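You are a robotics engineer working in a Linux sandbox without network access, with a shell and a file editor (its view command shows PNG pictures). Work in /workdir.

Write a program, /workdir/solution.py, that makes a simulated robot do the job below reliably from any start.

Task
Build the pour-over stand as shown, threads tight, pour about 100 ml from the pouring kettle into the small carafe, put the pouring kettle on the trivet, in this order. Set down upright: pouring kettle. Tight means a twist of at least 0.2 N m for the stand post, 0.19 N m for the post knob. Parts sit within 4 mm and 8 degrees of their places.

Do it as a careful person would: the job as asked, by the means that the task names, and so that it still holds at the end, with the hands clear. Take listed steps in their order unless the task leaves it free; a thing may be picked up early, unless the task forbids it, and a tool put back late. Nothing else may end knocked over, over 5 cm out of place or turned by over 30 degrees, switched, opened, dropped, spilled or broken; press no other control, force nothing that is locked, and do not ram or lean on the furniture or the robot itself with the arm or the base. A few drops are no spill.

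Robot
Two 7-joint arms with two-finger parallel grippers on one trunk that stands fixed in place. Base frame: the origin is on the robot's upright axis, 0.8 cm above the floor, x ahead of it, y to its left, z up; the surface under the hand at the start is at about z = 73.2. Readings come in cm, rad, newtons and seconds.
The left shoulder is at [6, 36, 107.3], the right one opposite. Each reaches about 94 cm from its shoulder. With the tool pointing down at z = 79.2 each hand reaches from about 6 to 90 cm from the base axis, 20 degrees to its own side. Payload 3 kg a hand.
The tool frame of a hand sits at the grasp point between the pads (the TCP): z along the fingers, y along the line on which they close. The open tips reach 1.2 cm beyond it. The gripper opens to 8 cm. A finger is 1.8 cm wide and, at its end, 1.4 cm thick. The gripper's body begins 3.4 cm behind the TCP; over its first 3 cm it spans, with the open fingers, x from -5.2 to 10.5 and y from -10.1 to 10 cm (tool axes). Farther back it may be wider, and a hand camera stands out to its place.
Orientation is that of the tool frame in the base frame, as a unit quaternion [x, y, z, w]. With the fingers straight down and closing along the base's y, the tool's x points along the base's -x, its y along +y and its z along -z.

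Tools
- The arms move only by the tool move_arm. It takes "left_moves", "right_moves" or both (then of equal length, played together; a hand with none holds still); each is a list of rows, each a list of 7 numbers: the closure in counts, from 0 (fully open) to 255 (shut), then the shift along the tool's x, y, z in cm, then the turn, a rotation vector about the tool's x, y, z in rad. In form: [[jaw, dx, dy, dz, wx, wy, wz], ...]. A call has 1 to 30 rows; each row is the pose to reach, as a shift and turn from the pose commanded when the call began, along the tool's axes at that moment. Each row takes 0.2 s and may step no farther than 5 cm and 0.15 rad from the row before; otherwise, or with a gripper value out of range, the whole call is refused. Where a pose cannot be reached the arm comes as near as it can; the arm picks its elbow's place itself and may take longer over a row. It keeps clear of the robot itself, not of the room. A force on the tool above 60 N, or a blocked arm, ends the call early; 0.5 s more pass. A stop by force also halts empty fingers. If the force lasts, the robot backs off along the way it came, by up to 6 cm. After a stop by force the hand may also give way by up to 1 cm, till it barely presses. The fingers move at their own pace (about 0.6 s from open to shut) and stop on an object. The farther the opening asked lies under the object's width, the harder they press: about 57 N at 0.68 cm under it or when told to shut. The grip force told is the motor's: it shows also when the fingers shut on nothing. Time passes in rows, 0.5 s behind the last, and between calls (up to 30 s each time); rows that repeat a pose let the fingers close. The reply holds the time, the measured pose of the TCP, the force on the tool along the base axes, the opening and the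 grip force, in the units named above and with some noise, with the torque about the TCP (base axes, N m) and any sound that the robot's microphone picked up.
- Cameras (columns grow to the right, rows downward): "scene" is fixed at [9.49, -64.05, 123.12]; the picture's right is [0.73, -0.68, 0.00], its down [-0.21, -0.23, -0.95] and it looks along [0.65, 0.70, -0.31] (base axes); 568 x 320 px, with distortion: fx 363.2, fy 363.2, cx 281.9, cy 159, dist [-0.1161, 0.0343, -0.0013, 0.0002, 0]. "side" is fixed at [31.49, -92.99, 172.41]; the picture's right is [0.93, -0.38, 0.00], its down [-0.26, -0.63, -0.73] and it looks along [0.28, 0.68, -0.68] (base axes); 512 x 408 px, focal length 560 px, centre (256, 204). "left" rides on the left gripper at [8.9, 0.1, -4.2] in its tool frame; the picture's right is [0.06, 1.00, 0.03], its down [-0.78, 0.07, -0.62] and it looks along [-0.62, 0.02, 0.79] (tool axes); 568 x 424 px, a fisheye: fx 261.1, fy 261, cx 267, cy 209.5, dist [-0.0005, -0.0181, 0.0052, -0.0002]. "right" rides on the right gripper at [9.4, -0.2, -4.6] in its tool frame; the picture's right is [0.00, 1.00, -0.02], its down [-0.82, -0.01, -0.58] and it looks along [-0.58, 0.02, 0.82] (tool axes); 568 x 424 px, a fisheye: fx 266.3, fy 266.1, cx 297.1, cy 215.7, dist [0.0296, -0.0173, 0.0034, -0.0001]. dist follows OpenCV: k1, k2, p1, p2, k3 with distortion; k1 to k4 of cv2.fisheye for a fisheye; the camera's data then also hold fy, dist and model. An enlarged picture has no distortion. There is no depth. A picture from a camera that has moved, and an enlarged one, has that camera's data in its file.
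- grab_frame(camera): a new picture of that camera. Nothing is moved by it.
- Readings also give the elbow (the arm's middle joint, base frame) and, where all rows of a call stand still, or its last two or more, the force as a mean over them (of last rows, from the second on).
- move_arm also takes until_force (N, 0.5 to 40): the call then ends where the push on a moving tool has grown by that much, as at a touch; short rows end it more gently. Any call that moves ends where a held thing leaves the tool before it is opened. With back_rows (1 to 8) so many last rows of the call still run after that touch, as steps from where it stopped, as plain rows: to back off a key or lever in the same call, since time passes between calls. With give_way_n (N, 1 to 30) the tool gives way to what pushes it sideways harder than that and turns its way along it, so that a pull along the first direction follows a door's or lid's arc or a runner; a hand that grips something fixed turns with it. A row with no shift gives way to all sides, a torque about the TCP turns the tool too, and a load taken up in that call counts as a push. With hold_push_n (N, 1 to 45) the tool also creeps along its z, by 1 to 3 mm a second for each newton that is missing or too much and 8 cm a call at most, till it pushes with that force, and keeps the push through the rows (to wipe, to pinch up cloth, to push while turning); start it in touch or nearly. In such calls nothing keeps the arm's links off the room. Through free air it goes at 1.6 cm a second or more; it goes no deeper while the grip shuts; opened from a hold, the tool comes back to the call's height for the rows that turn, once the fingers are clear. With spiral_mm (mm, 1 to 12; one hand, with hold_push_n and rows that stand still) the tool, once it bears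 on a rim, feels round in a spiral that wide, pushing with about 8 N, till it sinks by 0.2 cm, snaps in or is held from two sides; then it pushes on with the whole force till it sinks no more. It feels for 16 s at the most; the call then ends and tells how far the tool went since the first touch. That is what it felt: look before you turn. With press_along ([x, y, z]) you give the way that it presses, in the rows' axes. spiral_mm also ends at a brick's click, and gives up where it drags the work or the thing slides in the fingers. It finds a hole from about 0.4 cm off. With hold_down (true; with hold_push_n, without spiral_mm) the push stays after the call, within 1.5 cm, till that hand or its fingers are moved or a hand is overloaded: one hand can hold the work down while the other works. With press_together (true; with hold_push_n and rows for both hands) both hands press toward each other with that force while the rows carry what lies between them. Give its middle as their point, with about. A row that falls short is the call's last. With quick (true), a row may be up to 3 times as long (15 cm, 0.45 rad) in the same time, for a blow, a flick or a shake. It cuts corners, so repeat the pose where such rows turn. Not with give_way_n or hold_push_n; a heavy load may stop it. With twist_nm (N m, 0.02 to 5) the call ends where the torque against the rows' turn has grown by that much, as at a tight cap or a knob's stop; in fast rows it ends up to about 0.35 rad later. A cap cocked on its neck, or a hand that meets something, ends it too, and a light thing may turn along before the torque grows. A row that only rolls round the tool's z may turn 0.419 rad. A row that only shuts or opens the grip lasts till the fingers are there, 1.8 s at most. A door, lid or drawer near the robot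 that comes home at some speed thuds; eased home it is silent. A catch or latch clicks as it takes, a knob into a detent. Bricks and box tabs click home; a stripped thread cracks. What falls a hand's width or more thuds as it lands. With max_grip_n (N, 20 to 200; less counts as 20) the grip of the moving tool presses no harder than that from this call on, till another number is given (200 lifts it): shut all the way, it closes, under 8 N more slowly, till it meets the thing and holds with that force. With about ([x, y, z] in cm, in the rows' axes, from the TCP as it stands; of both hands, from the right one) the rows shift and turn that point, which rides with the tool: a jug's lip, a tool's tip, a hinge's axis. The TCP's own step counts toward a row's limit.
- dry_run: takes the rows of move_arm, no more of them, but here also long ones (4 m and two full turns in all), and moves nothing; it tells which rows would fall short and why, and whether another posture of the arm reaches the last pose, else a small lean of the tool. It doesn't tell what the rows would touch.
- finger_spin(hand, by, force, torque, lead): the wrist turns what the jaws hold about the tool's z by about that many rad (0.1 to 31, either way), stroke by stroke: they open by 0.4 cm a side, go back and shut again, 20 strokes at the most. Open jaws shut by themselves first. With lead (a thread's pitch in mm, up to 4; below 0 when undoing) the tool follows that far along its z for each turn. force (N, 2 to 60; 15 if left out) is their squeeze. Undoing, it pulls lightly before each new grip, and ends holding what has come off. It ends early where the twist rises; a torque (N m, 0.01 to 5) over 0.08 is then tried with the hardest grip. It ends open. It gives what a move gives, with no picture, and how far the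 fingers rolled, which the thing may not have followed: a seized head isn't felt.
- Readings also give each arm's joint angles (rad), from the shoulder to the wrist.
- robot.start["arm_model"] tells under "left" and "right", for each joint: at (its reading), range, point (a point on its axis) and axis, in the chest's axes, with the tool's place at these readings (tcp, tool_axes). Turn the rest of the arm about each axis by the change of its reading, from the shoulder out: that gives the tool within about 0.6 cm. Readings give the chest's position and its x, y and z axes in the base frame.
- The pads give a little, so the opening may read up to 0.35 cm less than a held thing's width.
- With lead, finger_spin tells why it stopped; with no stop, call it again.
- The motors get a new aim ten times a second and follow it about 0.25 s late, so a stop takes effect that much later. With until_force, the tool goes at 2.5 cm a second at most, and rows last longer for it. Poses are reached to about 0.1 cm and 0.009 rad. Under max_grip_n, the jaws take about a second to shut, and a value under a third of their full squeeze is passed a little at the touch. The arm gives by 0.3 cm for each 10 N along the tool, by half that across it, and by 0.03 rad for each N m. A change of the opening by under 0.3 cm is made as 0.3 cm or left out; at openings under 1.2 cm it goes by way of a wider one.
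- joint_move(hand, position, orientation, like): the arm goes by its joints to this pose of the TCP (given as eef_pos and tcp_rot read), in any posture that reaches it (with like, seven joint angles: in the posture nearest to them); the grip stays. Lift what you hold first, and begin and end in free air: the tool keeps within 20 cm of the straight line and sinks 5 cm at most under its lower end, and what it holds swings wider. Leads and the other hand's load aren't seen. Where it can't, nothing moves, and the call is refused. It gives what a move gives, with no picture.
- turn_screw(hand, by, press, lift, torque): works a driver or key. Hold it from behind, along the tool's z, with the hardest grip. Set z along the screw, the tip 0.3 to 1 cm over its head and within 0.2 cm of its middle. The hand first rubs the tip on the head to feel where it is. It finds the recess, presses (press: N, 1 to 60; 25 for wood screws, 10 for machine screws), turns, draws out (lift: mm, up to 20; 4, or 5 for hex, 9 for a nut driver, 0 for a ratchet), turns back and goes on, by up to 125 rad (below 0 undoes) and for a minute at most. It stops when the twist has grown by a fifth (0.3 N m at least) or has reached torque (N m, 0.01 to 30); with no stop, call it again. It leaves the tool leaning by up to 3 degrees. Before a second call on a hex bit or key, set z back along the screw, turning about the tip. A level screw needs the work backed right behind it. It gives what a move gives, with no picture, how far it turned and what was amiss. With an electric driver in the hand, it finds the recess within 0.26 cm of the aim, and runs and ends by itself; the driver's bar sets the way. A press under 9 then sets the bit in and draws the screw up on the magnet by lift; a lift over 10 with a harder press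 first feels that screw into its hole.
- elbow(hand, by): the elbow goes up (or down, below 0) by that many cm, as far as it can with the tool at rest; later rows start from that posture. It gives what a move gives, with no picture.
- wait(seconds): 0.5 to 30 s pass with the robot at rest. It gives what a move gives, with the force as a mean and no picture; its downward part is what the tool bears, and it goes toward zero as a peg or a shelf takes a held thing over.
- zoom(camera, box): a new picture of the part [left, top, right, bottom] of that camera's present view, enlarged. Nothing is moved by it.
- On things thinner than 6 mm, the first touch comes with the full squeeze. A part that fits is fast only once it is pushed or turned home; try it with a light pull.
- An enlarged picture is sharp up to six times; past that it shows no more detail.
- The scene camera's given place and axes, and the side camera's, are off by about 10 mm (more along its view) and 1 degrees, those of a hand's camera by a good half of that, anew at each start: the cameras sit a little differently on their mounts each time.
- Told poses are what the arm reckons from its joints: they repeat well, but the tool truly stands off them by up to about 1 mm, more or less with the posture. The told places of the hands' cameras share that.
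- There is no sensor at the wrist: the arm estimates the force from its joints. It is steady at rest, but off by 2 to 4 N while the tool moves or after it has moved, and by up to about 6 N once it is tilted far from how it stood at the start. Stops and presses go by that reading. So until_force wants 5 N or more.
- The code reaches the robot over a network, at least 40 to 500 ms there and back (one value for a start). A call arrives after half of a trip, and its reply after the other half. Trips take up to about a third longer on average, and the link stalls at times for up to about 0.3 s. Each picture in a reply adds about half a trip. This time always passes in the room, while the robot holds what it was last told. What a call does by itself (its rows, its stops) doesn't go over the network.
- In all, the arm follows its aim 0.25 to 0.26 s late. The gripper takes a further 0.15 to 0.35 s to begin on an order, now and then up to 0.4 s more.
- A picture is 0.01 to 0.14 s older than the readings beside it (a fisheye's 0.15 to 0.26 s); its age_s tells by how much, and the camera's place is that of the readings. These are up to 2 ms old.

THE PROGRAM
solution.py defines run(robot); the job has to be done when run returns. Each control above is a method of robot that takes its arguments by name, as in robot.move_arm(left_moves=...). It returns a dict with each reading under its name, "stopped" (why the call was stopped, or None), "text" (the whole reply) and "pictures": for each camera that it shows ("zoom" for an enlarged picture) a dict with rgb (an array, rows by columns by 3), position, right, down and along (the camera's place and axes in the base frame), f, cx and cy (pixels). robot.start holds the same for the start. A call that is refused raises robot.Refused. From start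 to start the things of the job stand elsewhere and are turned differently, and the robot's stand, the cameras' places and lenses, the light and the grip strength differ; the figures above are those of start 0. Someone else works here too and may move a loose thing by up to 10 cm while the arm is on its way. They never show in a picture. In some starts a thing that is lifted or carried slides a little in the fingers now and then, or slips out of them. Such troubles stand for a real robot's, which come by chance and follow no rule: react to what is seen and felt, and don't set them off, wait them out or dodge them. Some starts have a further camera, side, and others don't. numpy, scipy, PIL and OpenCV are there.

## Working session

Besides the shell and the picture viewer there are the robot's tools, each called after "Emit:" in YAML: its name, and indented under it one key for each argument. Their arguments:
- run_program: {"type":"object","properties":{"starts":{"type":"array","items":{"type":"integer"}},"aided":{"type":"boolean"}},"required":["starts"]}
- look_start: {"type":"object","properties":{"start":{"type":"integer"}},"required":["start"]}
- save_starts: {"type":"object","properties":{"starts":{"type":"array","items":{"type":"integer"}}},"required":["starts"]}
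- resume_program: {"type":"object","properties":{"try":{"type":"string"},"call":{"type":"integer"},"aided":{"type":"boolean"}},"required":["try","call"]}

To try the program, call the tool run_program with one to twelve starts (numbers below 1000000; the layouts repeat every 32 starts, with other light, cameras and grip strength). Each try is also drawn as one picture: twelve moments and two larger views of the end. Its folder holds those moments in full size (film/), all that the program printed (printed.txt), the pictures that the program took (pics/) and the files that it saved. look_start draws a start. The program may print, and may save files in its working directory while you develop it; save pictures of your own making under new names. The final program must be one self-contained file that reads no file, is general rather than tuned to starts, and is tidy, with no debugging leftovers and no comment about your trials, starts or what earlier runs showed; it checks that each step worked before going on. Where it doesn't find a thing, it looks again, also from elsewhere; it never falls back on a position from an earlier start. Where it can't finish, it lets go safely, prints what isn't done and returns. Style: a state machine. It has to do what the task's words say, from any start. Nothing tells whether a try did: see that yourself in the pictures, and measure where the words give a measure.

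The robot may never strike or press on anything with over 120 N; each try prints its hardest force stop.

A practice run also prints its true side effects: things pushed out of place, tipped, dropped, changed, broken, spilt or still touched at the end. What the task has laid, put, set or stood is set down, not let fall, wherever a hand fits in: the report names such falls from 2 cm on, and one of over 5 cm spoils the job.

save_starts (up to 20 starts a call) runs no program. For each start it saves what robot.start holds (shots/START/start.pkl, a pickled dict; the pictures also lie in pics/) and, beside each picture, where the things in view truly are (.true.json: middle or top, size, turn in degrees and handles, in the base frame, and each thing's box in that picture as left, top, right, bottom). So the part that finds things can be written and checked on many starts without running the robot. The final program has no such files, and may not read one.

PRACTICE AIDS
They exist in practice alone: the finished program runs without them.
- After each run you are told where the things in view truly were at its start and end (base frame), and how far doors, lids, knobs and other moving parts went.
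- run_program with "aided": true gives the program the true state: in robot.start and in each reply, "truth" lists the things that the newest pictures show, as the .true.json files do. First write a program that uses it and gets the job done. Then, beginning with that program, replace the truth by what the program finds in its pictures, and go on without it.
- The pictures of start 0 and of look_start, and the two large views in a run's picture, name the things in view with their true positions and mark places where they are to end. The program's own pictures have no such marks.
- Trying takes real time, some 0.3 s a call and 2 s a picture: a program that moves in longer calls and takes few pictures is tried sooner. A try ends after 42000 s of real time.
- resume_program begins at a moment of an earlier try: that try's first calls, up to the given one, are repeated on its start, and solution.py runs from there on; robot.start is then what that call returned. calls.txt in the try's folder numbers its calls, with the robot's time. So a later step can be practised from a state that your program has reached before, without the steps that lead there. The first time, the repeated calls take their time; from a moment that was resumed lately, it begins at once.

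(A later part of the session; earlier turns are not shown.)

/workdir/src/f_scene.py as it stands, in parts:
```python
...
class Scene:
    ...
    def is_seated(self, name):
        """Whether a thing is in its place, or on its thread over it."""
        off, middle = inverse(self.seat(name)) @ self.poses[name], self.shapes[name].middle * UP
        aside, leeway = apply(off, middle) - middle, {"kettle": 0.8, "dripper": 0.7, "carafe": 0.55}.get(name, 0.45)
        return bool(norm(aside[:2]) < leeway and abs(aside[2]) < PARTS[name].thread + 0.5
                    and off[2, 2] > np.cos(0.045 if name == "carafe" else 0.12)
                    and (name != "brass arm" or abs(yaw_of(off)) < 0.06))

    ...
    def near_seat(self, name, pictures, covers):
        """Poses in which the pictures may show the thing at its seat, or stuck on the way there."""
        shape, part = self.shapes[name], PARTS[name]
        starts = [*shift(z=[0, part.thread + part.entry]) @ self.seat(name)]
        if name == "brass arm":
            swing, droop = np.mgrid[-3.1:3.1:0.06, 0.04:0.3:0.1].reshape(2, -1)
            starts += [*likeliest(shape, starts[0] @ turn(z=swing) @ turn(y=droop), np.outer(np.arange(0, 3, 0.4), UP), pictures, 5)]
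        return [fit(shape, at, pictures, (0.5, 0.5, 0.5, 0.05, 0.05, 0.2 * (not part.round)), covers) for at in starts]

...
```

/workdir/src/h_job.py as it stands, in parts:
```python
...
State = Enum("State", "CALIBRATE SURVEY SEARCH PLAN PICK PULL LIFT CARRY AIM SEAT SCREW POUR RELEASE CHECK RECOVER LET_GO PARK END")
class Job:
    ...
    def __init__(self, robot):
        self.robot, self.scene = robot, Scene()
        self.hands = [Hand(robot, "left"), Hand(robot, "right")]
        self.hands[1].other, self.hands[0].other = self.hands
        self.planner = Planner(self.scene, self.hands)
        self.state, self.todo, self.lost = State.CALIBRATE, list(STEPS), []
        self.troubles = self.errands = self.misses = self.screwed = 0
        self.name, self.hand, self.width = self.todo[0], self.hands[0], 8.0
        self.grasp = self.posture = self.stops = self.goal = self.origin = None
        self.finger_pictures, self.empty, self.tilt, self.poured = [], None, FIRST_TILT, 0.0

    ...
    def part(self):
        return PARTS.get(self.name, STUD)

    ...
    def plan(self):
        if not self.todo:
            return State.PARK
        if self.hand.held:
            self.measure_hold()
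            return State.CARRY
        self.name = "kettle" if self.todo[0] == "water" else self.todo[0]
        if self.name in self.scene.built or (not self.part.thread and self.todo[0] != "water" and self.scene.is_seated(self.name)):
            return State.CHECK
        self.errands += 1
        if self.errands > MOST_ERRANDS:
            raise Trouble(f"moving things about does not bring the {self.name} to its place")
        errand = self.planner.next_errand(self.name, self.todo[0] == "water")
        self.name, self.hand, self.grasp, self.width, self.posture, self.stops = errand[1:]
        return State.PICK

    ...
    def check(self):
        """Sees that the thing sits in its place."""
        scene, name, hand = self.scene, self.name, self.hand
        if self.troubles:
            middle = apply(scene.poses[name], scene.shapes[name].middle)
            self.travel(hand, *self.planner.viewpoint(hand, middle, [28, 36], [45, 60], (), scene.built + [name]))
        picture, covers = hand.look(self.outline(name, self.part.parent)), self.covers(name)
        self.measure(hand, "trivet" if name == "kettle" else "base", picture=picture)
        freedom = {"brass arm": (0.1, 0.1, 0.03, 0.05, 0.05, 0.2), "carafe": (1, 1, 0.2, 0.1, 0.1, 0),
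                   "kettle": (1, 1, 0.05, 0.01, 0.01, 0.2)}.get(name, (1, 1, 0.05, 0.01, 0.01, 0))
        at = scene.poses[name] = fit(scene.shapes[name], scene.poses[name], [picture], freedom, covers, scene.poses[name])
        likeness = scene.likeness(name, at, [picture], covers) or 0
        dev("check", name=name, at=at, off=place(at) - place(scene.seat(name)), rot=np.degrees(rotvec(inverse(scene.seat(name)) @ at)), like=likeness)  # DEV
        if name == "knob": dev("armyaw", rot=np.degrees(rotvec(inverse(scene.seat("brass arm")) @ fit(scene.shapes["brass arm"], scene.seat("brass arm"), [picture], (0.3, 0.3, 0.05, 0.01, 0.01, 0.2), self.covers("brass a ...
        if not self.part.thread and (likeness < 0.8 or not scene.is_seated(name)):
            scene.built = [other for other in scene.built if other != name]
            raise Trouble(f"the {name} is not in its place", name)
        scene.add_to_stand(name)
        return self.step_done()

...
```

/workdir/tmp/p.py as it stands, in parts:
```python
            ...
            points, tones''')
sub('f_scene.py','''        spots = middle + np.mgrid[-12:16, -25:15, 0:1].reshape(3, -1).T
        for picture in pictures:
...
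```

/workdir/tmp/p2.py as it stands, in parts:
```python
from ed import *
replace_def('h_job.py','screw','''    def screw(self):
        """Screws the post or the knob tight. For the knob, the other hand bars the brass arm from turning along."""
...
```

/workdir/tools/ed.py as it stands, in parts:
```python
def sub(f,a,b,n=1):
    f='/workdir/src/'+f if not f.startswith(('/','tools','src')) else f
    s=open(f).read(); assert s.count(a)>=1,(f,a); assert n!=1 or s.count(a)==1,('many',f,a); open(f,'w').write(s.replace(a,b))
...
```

```bash
cd /workdir/tools; python calls.py 062_start53 404 411 | cut -c1-260; python calls.py 062_start53 425 432 | cut -c1-260; cat calls.py; cat ../src/e_kinematics.py
```

```text
404 grab_frame l t None None None None None 
405 zoom r t None None None None None 
406 move_arm r until_force=8 t 715.4 [65.72, -4.67, 79.51] [0.5, 0.9, 0.9] [0.01, 0.02, 0.06] 4.21 
407 zoom r t None None None None None 
408 move_arm r until_force=8 t 719.2 [65.74, -4.66, 76.11] [-1.3, 2.6, 1.2] [-0.11, -0.25, 0.03] 4.21 
409 move_arm r max_grip_n=200.0 t 721.1 [65.74, -4.66, 76.11] [-1.2, 2.2, 1.4] [-0.08, -0.25, 0.03] 0.0 
410 move_arm r max_grip_n=200 t 722.7 [65.74, -4.66, 76.11] [-1.2, 2.2, 1.1] [-0.09, -0.25, 0.03] 4.24 
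411 move_arm r t 726.1 [65.77, -4.53, 82.97] [-0.5, 0.6, -1.4] [0.16, -0.09, -0.24] 4.24 
425 grab_frame l t None None None None None 
426 zoom r t None None None None None 
427 move_arm r until_force=8 t 753.8 [63.65, 2.36, 79.5] [-0.2, 0.5, 0.3] [0.07, -0.02, -0.07] 4.21 
428 zoom r t None None None None None 
429 move_arm r until_force=8 t 757.5 [63.67, 2.34, 76.06] [-0.8, 0.2, 0.3] [-0.02, -0.06, -0.16] 4.21 
430 move_arm r max_grip_n=200.0 t 759.5 [63.64, 2.34, 76.04] [-0.3, 0.9, 0.7] [0.03, -0.09, -0.05] 2.57 
431 move_arm r t 762.0 [63.65, 2.34, 80.04] [0.7, 2.2, -1.4] [0.17, -0.04, -0.19] 2.57 
432 zoom r t None None None None None 
"""calls.py RUN first last [full]"""
import sys; sys.path.insert(0,'/workdir/tools')
from sol import *
import glob
run=os.path.basename(glob.glob('/workdir/runs/'+sys.argv[1]+('' if 'start' in sys.argv[1] else '*'))[0]); a,b=int(sys.argv[2]),int(sys.argv[3]); n=0
for r in records(run):
    if r[0]=='snap': n=r[3]
    if r[0]=='call':
        n+=1
        if a<=n<=b:
            name,k,q=r[1:]
            s='left' if 'left' in str(k.get('hand',''))+str(list(k))+str(k.get('camera')) else 'right'
            if 'L' in sys.argv: s='left'
            if 'R' in sys.argv: s='right'
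            if 'full' in sys.argv: print(n,name,{x:y for x,y in k.items() if 'moves' not in x},q['text']); continue
            print(n,name,s[0],*[f'{x}={y}' for x,y in k.items() if x in('by','torque','until_force','twist_nm','max_grip_n','spiral_mm')],'t',q.get('time_s'),*[q.get(f'{s}_{x}') for x in ('eef_pos','force','torque','finger_gap')],(q.get('stopped') or '')[:40])
from d_vision import *


# ---------------------------------------------------------------- the robot

STRETCHED, STROKE = 0.6, 4.0


def filled(low, high, radius, margin=0.0):
    """Balls (x, y, z, radius) that fill a box."""
    ticks = [np.linspace(a + radius, b - radius, int((b - a - 2 * radius) / (1.3 * radius) + 1.9)) for a, b in zip(low, high)]
    return np.stack(np.meshgrid(*ticks, radius + margin), -1).reshape(-1, 4)


FINGER = np.concatenate([filled((-0.9, 0, -0.9), (0.9, 1.43, 1.2), 0.5), filled((-1.05, 1.0, -3.4), (1.05, 2.55, -1.0), 0.75)])
PALM = np.concatenate([filled((-3.1, -10.2, -10.8), (3.1, 10.2, -3.4), 1.9, 0.5),
                       filled((-5.2, -1.6, -8.1), (-2.0, 1.6, -4.4), 1.6, 0.6),
                       filled((3.0, -1.6, -8.6), (11.8, 1.6, -3.5), 1.6, 0.6)])
HAND_BULK = np.array([(0, 0, -26, 5.5), (0, 0, -20, 5.5), (0, 0, -14, 5.5), (0, 0, -7, 5), (0, -6, -7, 4.7), (0, 6, -7, 4.7),
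                      (9, 0, -6, 2.9), (0, 0, -1, 2.5)])
FOREARM = np.array([(38, 0, 9), (30, 0, 6.5), (23, 0, 6.5), (16, 5, 6), (8, 8, 5.3), (0, 8, 5.5), (8, 0, 5), (0, 0, 6)])


def hand_balls(gap):
    """Balls that fill the fingers and then the palm, in the tool's frame."""
    finger = FINGER + [0, gap / 2, 0, 0]
    return np.concatenate([finger, finger * [1, -1, 1, 1], PALM])


class Chain:
    """One arm's joints, from the robot's arm model. Works on many postures at once."""

    def __init__(self, start, side):
        model = start["arm_model"][side]
        chest = pose(start["chest position"], np.transpose(start["chest axes"]))
        self.home = np.array(model["at"])
        self.low, self.high = np.transpose(model["range"])
        self.points = apply(chest, model["point"])
        self.axes = unit(model["axis"]) @ chest[:3, :3].T
        self.tool = chest @ frame(model["tcp"], model["tool_axes"][2], model["tool_axes"][0])
        self.forearm = FOREARM[:, :2] * [1, -1] * np.sign((self.points[3] - self.points[4]) @ self.axes[4])
        self.cross = np.array([np.cross(np.eye(3), axis) for axis in self.axes])

    def forward(self, q):
        """The tool's pose, and a point on each joint's axis with that axis."""
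        rotation, offset = np.tile(np.eye(3), (len(q), 1, 1)), np.zeros((len(q), 3))
        points, axes = np.empty((2, len(q), 7, 3))
        for j, cross in enumerate(self.cross):
            angle = (q[:, j] - self.home[j])[:, None, None]
            points[:, j], axes[:, j] = rotation @ self.points[j] + offset, rotation @ self.axes[j]
            rotation = rotation @ (np.eye(3) + np.sin(angle) * cross + (1 - np.cos(angle)) * (cross @ cross))
            offset = points[:, j] - rotation @ self.points[j]
        return pose(offset, rotation) @ self.tool, points, axes

    def bulk(self, q):
        """Middles and radii of coarse balls round the forearm and then the hand."""
        tools, points, axes = self.forward(q)
        forearm = points[:, 4:5] + self.forearm @ axes[:, 4:6]
        return np.concatenate([forearm, apply(tools, HAND_BULK[:, :3])], 1), np.r_[FOREARM[:, 2], HAND_BULK[:, 3]]

    def step(self, q, goals, damping=1e-4, drift=None):
        """The least joint motion toward the goals (as the robot's own solver takes it), and the error before it."""
        tools, points, axes = self.forward(q)
        error = np.concatenate([(place(goals) - place(tools)) / 100, rotvec(goals @ inverse(tools))], -1)[..., None]
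        across = np.concatenate([np.cross(axes, place(tools)[:, None] - points) / 100, axes], -1)
        jacobian = np.swapaxes(across, 1, 2)
        drift = np.zeros(q.shape + (1,)) if drift is None else drift[..., None]
        change = (across @ np.linalg.solve(jacobian @ across + damping * np.eye(6), error - jacobian @ drift) + drift)[..., 0]
        return change * np.minimum(1, 0.5 / (norm(change)[:, None] + 1e-9)), norm(error[:, :3, 0]) * 100 + norm(error[:, 3:, 0]) * 10

    def slack(self, q):
        """How far each posture is from a joint's end or from a stretched arm."""
        return np.minimum(np.minimum(q - self.low, self.high - q).min(-1), q[..., 3] - STRETCHED)

    def track(self, q, goals, rounds=4):
        """The postures after short straight moves to the goals, and their slack (below 0 if they don't arrive)."""
        for _ in range(rounds):
            change, miss = self.step(q, goals)
            q = q + change
        return q, np.where(miss < 0.3, self.slack(q), -1)

    def solve(self, goals, rounds=24):
        """Several postures for each goal that keep off the joints' ends, and their slack."""
        seeds = np.array([(0, 0.2, 0, 1.8, 0, 1.2, 0.7), (0, 0.2, 0, 1.8, 0, 1.2, -2.2), (0.3, 0.4, 0, 1.9, -1.7, 1.0, 0.7),
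                          (0.3, 0.4, 0, 1.9, -1.7, 1.0, -2.2), (-0.3, 0.4, 0, 1.9, 1.7, 1.0, 0.7), (-0.3, 0.4, 0, 1.9, 1.7, 1.0, -2.2)])
        q, goals = np.tile(seeds, (len(goals), 1)), np.repeat(goals, len(seeds), 0)
        away = place(goals) - self.points[0]
        q[:, 0] += self.axes[0, 2] * np.arctan2(away[:, 1], away[:, 0])
        low = np.where(np.arange(7) == 3, STRETCHED, self.low)
        for _ in range(rounds):
            drift = np.maximum(self.low + 0.7 - q, 0) - np.maximum(q - self.high + 0.7, 0)
            drift[:, 2] -= 0.2 * q[:, 2]
            q = np.clip(q + self.step(q, goals, 2e-3, 0.5 * drift)[0], low, self.high)
        q, slack = self.track(q, goals, 3)
        return q.reshape(-1, len(seeds), 7), slack.reshape(-1, len(seeds))


class Trouble(Exception):
    """A step did not work out; lost names the things that have to be looked for anew."""

    def __init__(self, message, *lost):
        super().__init__(message)
        self.lost = lost


class Hand:
    """One arm of the robot with its gripper and camera, and what it holds."""

    def __init__(self, robot, side):
        self.robot, self.side, self.chain = robot, side, Chain(robot.start, side)
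        self.outward = np.sign(self.chain.points[0, 1])
        self.other = self.held = self.hold = self.way_out = None
        self.note(robot.start)
        self.camera = Camera(robot.start["pictures"][side], self.tool)
        self.jaw = 0

    def note(self, reply):
        """Takes in the readings of a reply, and gives the reason why its call was stopped."""
        self.reply = reply
        self.tool = pose(self.reading("eef_pos"), Rotation.from_quat(self.reading("tcp_rot")).as_matrix())
        self.q, self.gap = np.array(self.reading("joint angles")), self.reading("finger_gap")
        return reply.get("stopped")

    def reading(self, name):
        return self.reply[f"{self.side}_{name}"]

    def play(self, steps, **options):
        rows = [[self.jaw, *row] for row in np.c_[place(steps), rotvec(steps)].tolist()]
        return self.note(self.robot.move_arm(**{f"{self.side}_moves": rows}, **options))

    def stay(self, rows, **options):
        return self.play(shift(np.zeros(rows)), **options)

    def grip(self, opening, force=200):
        self.jaw = round(255 * (1 - opening / 8))
        self.stay(1, max_grip_n=force)

    def follow(self, waypoints, pace, **options):
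        """Goes smoothly through the poses, at that share of the top speed. Gives the reason for a stop."""
        way = np.array([self.tool, *waypoints])
        far, angle = apart(way[:-1], way[1:])
        marks = np.r_[0, np.cumsum(np.maximum(far / 5, angle / 0.15) / pace + 1e-6)]
        calls = int(marks[-1] / 17) + 1
        rows = int(marks[-1] / calls * np.pi / 2) + 1
        eased = (1 - np.cos(np.pi * np.minimum(np.arange(1, rows + 3) / rows, 1))) / 2
        start = way[0]
        for call in range(calls):
            index = np.interp((call + eased) / calls * marks[-1], marks, np.arange(len(way)))
            i = np.minimum(index.astype(int), len(way) - 2)
            poses = blend(way[i], way[i + 1], (index - i)[:, None])
            if stopped := self.play(inverse(start) @ poses, **options):
                return stopped
            start = poses[-1]
        return None

    def glide(self, waypoints, pace, **options):
        """Follows the poses through free air, and makes sure of arriving."""
        stopped = self.follow(waypoints, pace, **options)
        far, angle = apart(self.tool, waypoints[-1])
        if stopped or far > 1.2 or angle > 0.06:
            raise Trouble(f"the {self.side} hand did not arrive: {stopped or 'out of reach'}")

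    def swing(self, start, goal):
        """Goes by the joints from one posture to another; a long or refused move is halved, a short refused one goes by rows."""
        tool, length = self.chain.forward(goal[None])[0][0], abs(goal - start)[:6].max()
        if length < 1.2:
            orientation = Rotation.from_matrix(tool[:3, :3]).as_quat()
            with suppress(self.robot.Refused):
                if stopped := self.note(self.robot.joint_move(hand=self.side, position=place(tool).tolist(),
                                                              orientation=orientation.tolist(), like=goal.tolist())):
                    raise Trouble(f"the {self.side} hand did not arrive: {stopped}")
                return
        if length < 0.2:
            self.glide(self.chain.forward(np.linspace(start, goal, 5)[1:])[0], 0.3, until_force=12)
        else:
            self.swing(start, (start + goal) / 2)
            self.swing((start + goal) / 2, goal)

    def roll(self, angle, step, lift=0.0, **options):
        """Draws back by the lift and turns about the tool's z, by at most that step in each row."""
        return self.play(shift(z=-lift) @ turn(z=np.r_[0, np.linspace(0, angle, int(abs(angle) / step) + 2)]), **options)

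    def wound(self):
        """How far the wrist has come in a stroke that lies in the middle of its range."""
        chain = self.chain
        return np.sign(chain.axes[6] @ chain.tool[:3, 2]) * (self.q[6] - (chain.low[6] + chain.high[6]) / 2) + STROKE / 2

    def press_down(self, force, rows, **options):
        return self.stay(rows, hold_push_n=force, press_along=(-self.tool[2, :3]).tolist(), **options)

    def look(self, points=None):
        """A picture enlarged round the points, or the camera's whole view."""
        box = None if points is None else self.camera.box(self.tool, points)
        if box is None:
            shot = self.robot.grab_frame(camera=self.side)["pictures"][self.side]
        else:
            shot = self.robot.zoom(camera=self.side, box=box)["pictures"]["zoom"]
        return Picture(shot, self.camera, self.gap, self.other.chain.bulk(self.other.q[None]))
```

```bash
cd /workdir
PYTHONPATH=tools python - <<'EOF'
from ed import *
sub('h_job.py','''        self.troubles = self.errands = self.misses = self.screwed = 0
        self.name, self.hand''','''        self.troubles = self.errands = self.misses = self.doubts = self.screwed = 0
        self.name, self.hand''')
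sub('h_job.py','''        self.troubles = self.errands = self.misses = self.screwed = 0
        self.planner.shunned''','''        self.troubles = self.errands = self.misses = self.doubts = self.screwed = 0
        self.planner.shunned''')
sub('h_job.py','''        if self.name in self.scene.built or (not self.part.thread and self.todo[0] != "water" and self.scene.is_seated(self.name)):
            return State.CHECK
        self.errands += 1
''','''        may_be_done = not self.part.thread and self.todo[0] != "water" and self.doubts < 2
        if self.name in self.scene.built or (may_be_done and self.scene.is_seated(self.name)):
            return State.CHECK
        self.errands, self.doubts = self.errands + 1, 0
''')
sub('h_job.py','''            scene.built = [other for other in scene.built if other != name]
''','''            scene.built, self.doubts = [other for other in scene.built if other != name], self.doubts + 1
''')
sub('f_scene.py','(0.5, 0.5, 0.5, 0.05, 0.05, 0.2 * (not part.round))','(0.5, 0.5, 0.5, 0.1, 0.1, 0.2 * (not part.round))')
EOF
cat tools/build.py; cat src/a_geometry.py src/b_shapes.py
```

```text
"""build.py [dev] [key=value ...] [out=FILE]"""
import sys,re,glob
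dev='dev' in sys.argv; opt=dict(a.split('=') for a in sys.argv[1:] if '=' in a)
parts=[re.sub(r'^from [a-h]_\w+ import \*\n','',open(f).read(),flags=re.M).strip('\n') for f in sorted(glob.glob('/workdir/src/[a-h]_*.py'))]
s='\n\n\n'.join(parts)+'\n'
if dev: s='import os; os.environ["OPENBLAS_NUM_THREADS"]="1"\n'+s+f'\nOPT={opt}\n'+open('/workdir/src/z_dev.py').read()
else: s=re.sub(r'^.*# DEV\n','',s,flags=re.M)
open(opt.get('out','/workdir/solution.py'),'w').write(s)
if dev: open('/workdir/tools/sol.py','w').write(s)
compile(s,'solution.py','exec'); print(len(s.splitlines()),'lines')
from contextlib import suppress
from copy import copy
from dataclasses import dataclass
from enum import Enum
from itertools import combinations
from typing import NamedTuple

import cv2
import numpy as np
from scipy import ndimage
from scipy.sparse import csgraph
from scipy.spatial.transform import Rotation

UP = np.array([0.0, 0.0, 1.0])


# ---------------------------------------------------------------- geometry (cm, rad; poses are 4x4)

def unit(v):
    v = np.asarray(v, float)
    return v / np.maximum(np.linalg.norm(v, axis=-1, keepdims=True), 1e-12)


def norm(v):
    return np.linalg.norm(v, axis=-1)


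def wrap(angle):
    return (angle + np.pi) % (2 * np.pi) - np.pi


def heading(angle):
    return np.stack([np.cos(angle), np.sin(angle), np.zeros_like(angle)], -1)


def slanting(bearings, slopes):
    """Directions toward the bearings that point down by the slopes."""
    return heading(bearings) * np.cos(slopes)[:, None] - UP * np.sin(slopes)[:, None]


def pose(position=(0, 0, 0), rotation=np.eye(3)):
    position, rotation = np.asarray(position, float), np.asarray(rotation, float)
    out = np.zeros(np.broadcast_shapes(position.shape[:-1], rotation.shape[:-2]) + (4, 4))
    out[..., :3, :3], out[..., :3, 3], out[..., 3, 3] = rotation, position, 1
    return out


def shift(x=0.0, y=0.0, z=0.0):
    return pose(np.stack(np.broadcast_arrays(x, y, z), -1))


def turn(x=0.0, y=0.0, z=0.0):
    vector = np.stack(np.broadcast_arrays(x, y, z), -1).astype(float)
    matrices = Rotation.from_rotvec(vector.reshape(-1, 3)).as_matrix()
    return pose(rotation=matrices.reshape(vector.shape[:-1] + (3, 3)))


def rotvec(poses):
    vectors = Rotation.from_matrix(poses[..., :3, :3].reshape(-1, 3, 3)).as_rotvec()
    return vectors.reshape(poses.shape[:-2] + (3,))


def inverse(poses):
    back = np.swapaxes(poses[..., :3, :3], -1, -2)
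    return pose(-(back @ poses[..., :3, 3:])[..., 0], back)


def place(poses):
    return poses[..., :3, 3]


def yaw_of(poses):
    return np.arctan2(poses[..., 1, 0], poses[..., 0, 0])


def apply(poses, points):
    """Points (n, 3) carried by one pose, or by each of many."""
    points = np.asarray(points, float)
    if points.ndim == 1:
        return poses[..., :3, :3] @ points + place(poses)
    return points @ np.swapaxes(poses[..., :3, :3], -1, -2) + poses[..., None, :3, 3]


def frame(position, z_axis, x_hint):
    """The pose with this z axis whose x axis is nearest to the hint."""
    z, hint = np.broadcast_arrays(unit(z_axis), np.asarray(x_hint, float))
    y = unit(np.cross(z, hint))
    return pose(position, np.stack([np.cross(y, z), y, z], -1))


def blend(a, b, share):
    """The pose that share of the straight way from a to b."""
    out = a @ turn(*np.moveaxis(rotvec(inverse(a) @ b) * share, -1, 0))
    out[..., :3, 3] = place(a) + (place(b) - place(a)) * share
    return out


def apart(a, b):
    """Distance and angle between poses."""
    return norm(place(a) - place(b)), norm(rotvec(inverse(a) @ b))


def all_round(count):
    return turn(z=np.arange(count) * 2 * np.pi / count)


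def box_distance(points, low, high):
    beyond = np.maximum(low - points, points - high)
    return norm(np.maximum(beyond, 0)) + np.minimum(beyond.max(-1), 0)
from a_geometry import *


# ---------------------------------------------------------------- shapes

def lathe(profile, at=np.eye(4), sides=48):
    """Rings of a solid of revolution; the (radius, height) profile runs outward, up and inward."""
    around = heading(np.arange(sides) * 2 * np.pi / sides)
    return np.array([apply(at, around * max(r, 1e-3) + UP * z) for r, z in profile])


def plate(discs, profile, sides=64):
    """Rings round the hull of discs (x, y, radius), one for each (inset, height); inset None is a cap."""
    discs = np.array(discs, float)
    around = heading((np.arange(sides) + 0.5) * 2 * np.pi / sides)
    outer = discs[np.argmax(around[:, :2] @ discs[:, :2].T + discs[:, 2], 1)]
    outline = outer * [1, 1, 0] + around * outer[:, 2:]
    cap = outline.mean(0) + 1e-3 * (outline - outline.mean(0))
    return np.array([(cap if inset is None else outline - around * inset) + UP * z for inset, z in profile])


def block(low, high, radius=0.02, sides=16):
    discs = [(x, y, radius) for x in (low[0] + radius, high[0] - radius) for y in (low[1] + radius, high[1] - radius)]
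    return plate(discs, [(None, low[2]), (0, low[2]), (0, high[2]), (None, high[2])], sides)


def tube(line, sides=20):
    """Rings along a line of (x, z, radius) in the xz plane."""
    line = np.array(line, float)
    middles = np.stack([line[:, 0], 0 * line[:, 0], line[:, 1]], -1)
    ways = np.gradient(middles, axis=0)
    return np.array([lathe([(r, 0)], frame(m, w, [0, 1, 0]), sides)[0] for m, w, r in zip(middles, ways, line[:, 2])])


def spread(count):
    """For items cut into these numbers of pieces: each piece's item and the share at its middle."""
    item = np.repeat(np.arange(len(count)), count)
    return item, (np.arange(len(item)) - np.repeat(np.cumsum(count) - count, count) + 0.5) / count[item]


def thin_out(points, spacing):
    return np.unique(np.round(points / spacing).astype(int), axis=0, return_index=True)[1]


class Shape:
    """A rigid thing made of (rings, tone) skins: its edges, its surface and the distance to it."""

    def __init__(self, *skins, fine=0.2):
        self.fine, self.grid = fine, None
        edges, faces = zip(*(self._skin(rings, tone) for rings, tone in skins))
        self.edge, self.tangent, self.side_a, self.side_b, self.length = (np.concatenate(v) for v in zip(*edges))
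        self.surface, self.normal, self.tone = (np.concatenate(v) for v in zip(*faces))
        self.sharp = np.sum(self.side_a * self.side_b, -1) < 0.77
        self.low, self.high = self.surface.min(0), self.surface.max(0)
        self.middle = (self.low + self.high) / 2
        self.radius = norm(self.surface - self.middle).max()
        self.hull = self.surface[thin_out(self.surface, 1.0)]
        samples = thin_out(self.surface, 5 * fine)
        self.samples = samples[self.tone[samples] > 0]

    def _skin(self, rings, tone):
        ahead = np.roll(rings, -1, 1)
        facing = unit(np.cross(ahead[1:] - rings[:-1], rings[1:] - ahead[:-1]))
        rims = np.concatenate([-facing[:1], facing, -facing[-1:]])
        pairs = ((rings, rings[:-1]), (ahead, rings[1:]), (rims[:-1], np.roll(facing, 1, 1)), (rims[1:], facing))
        start, end, side_a, side_b = (np.concatenate([v.reshape(-1, 3) for v in pair]) for pair in pairs)
        length = norm(end - start)
        count = np.ceil((length - 0.02) / (1.5 * self.fine)).astype(int)
        i, share = spread(count)
        edges = (start[i] + (end - start)[i] * share[:, None], unit(end - start)[i], side_a[i], side_b[i],
                 length[i] / count[i])
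        a, b, c, d = (v.reshape(-1, 3) for v in (rings[:-1], ahead[:-1], rings[1:], ahead[1:]))
        i, share = spread(np.ceil(norm(c - a) / (0.7 * self.fine)).astype(int))
        start, end = a[i] + (c - a)[i] * share[:, None], b[i] + (d - b)[i] * share[:, None]
        j, share = spread(np.ceil(norm(end - start) / (0.7 * self.fine)).astype(int))
        return edges, (start[j] + (end - start)[j] * share[:, None], facing.reshape(-1, 3)[i[j]], np.full(len(j), tone))

    def distance(self, points):
        """Distance from the surface, for points in the shape's frame."""
        pad = np.full(3, 12 * self.fine)
        if self.grid is None:
            free = np.ones(np.ceil((self.high - self.low + 2 * pad) / self.fine).astype(int) + 2, bool)
            free[tuple(np.round((self.surface - self.low + pad) / self.fine).astype(int).T)] = False
            self.grid = (ndimage.distance_transform_edt(free) * self.fine).astype(np.float32)
        near = np.clip(points, self.low - pad, self.high + pad)
        cell = ((near - self.low + pad) / self.fine + 0.5).astype(int)
        inner = self.grid[cell[..., 0], cell[..., 1], cell[..., 2]]
        return np.maximum(inner, norm(points - np.clip(points, self.low, self.high)))

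    def hides(self, points, eye):
        """Which points the shape hides from the eye (all in the shape's frame)."""
        way = unit(eye - points)
        along = np.sum((self.middle - points) * way, -1)
        half = np.sqrt(np.maximum(self.radius ** 2 - norm(points + way * along[:, None] - self.middle) ** 2, 0))
        gone, end = np.maximum(along - half, 0), np.minimum(along + half, norm(eye - points))
        hidden = np.zeros(len(points), bool)
        live = np.flatnonzero(gone < end)
        while len(live):
            gap = self.distance(points[live] + way[live] * gone[live, None])
            hidden[live] = gap < 0.5 * self.fine
            gone[live] += np.maximum(gap - self.fine, 0.4 * self.fine)
            live = live[~hidden[live] & (gone[live] < end[live])]
        return hidden

    def contour(self, eye):
        """The edges in sight from the eye: points, tangents and weights."""
        sight = eye - self.edge
        front_a, front_b = np.sum(self.side_a * sight, -1) > 0, np.sum(self.side_b * sight, -1) > 0
        i = np.flatnonzero((front_a != front_b) | (self.sharp & front_a))
        outward = unit(self.side_a[i] + self.side_b[i])
        seen = ~self.hides(self.edge[i] + (1.6 * outward + 2 * unit(sight[i])) * self.fine, eye)
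        weight = self.length[i] * np.where(front_a[i] != front_b[i], 1.0, 0.4)
        return self.edge[i][seen], self.tangent[i][seen], weight[seen]

    def patches(self, eye):
        """Points of the surface that face the eye, and their tones."""
        i = self.samples[np.sum(self.normal[self.samples] * unit(eye - self.surface[self.samples]), -1) > 0.45]
        i = i[~self.hides(self.surface[i] + 2.5 * self.fine * self.normal[i], eye)]
        return self.surface[i], self.tone[i]


class Wire:
    """A thing known by a few straight edges only."""

    def __init__(self, segments, spacing):
        start, end = np.swapaxes(np.array(segments, float), 0, 1)
        i, share = spread(np.ceil(norm(end - start) / spacing).astype(int))
        self.edges = start[i] + (end - start)[i] * share[:, None], unit(end - start)[i], np.full(len(i), spacing)
        self.hull = self.edges[0]
        self.middle = self.hull.mean(0)

    def contour(self, eye):
        return self.edges

    def patches(self, eye):
        return np.zeros((0, 3)), np.zeros(0, int)
```

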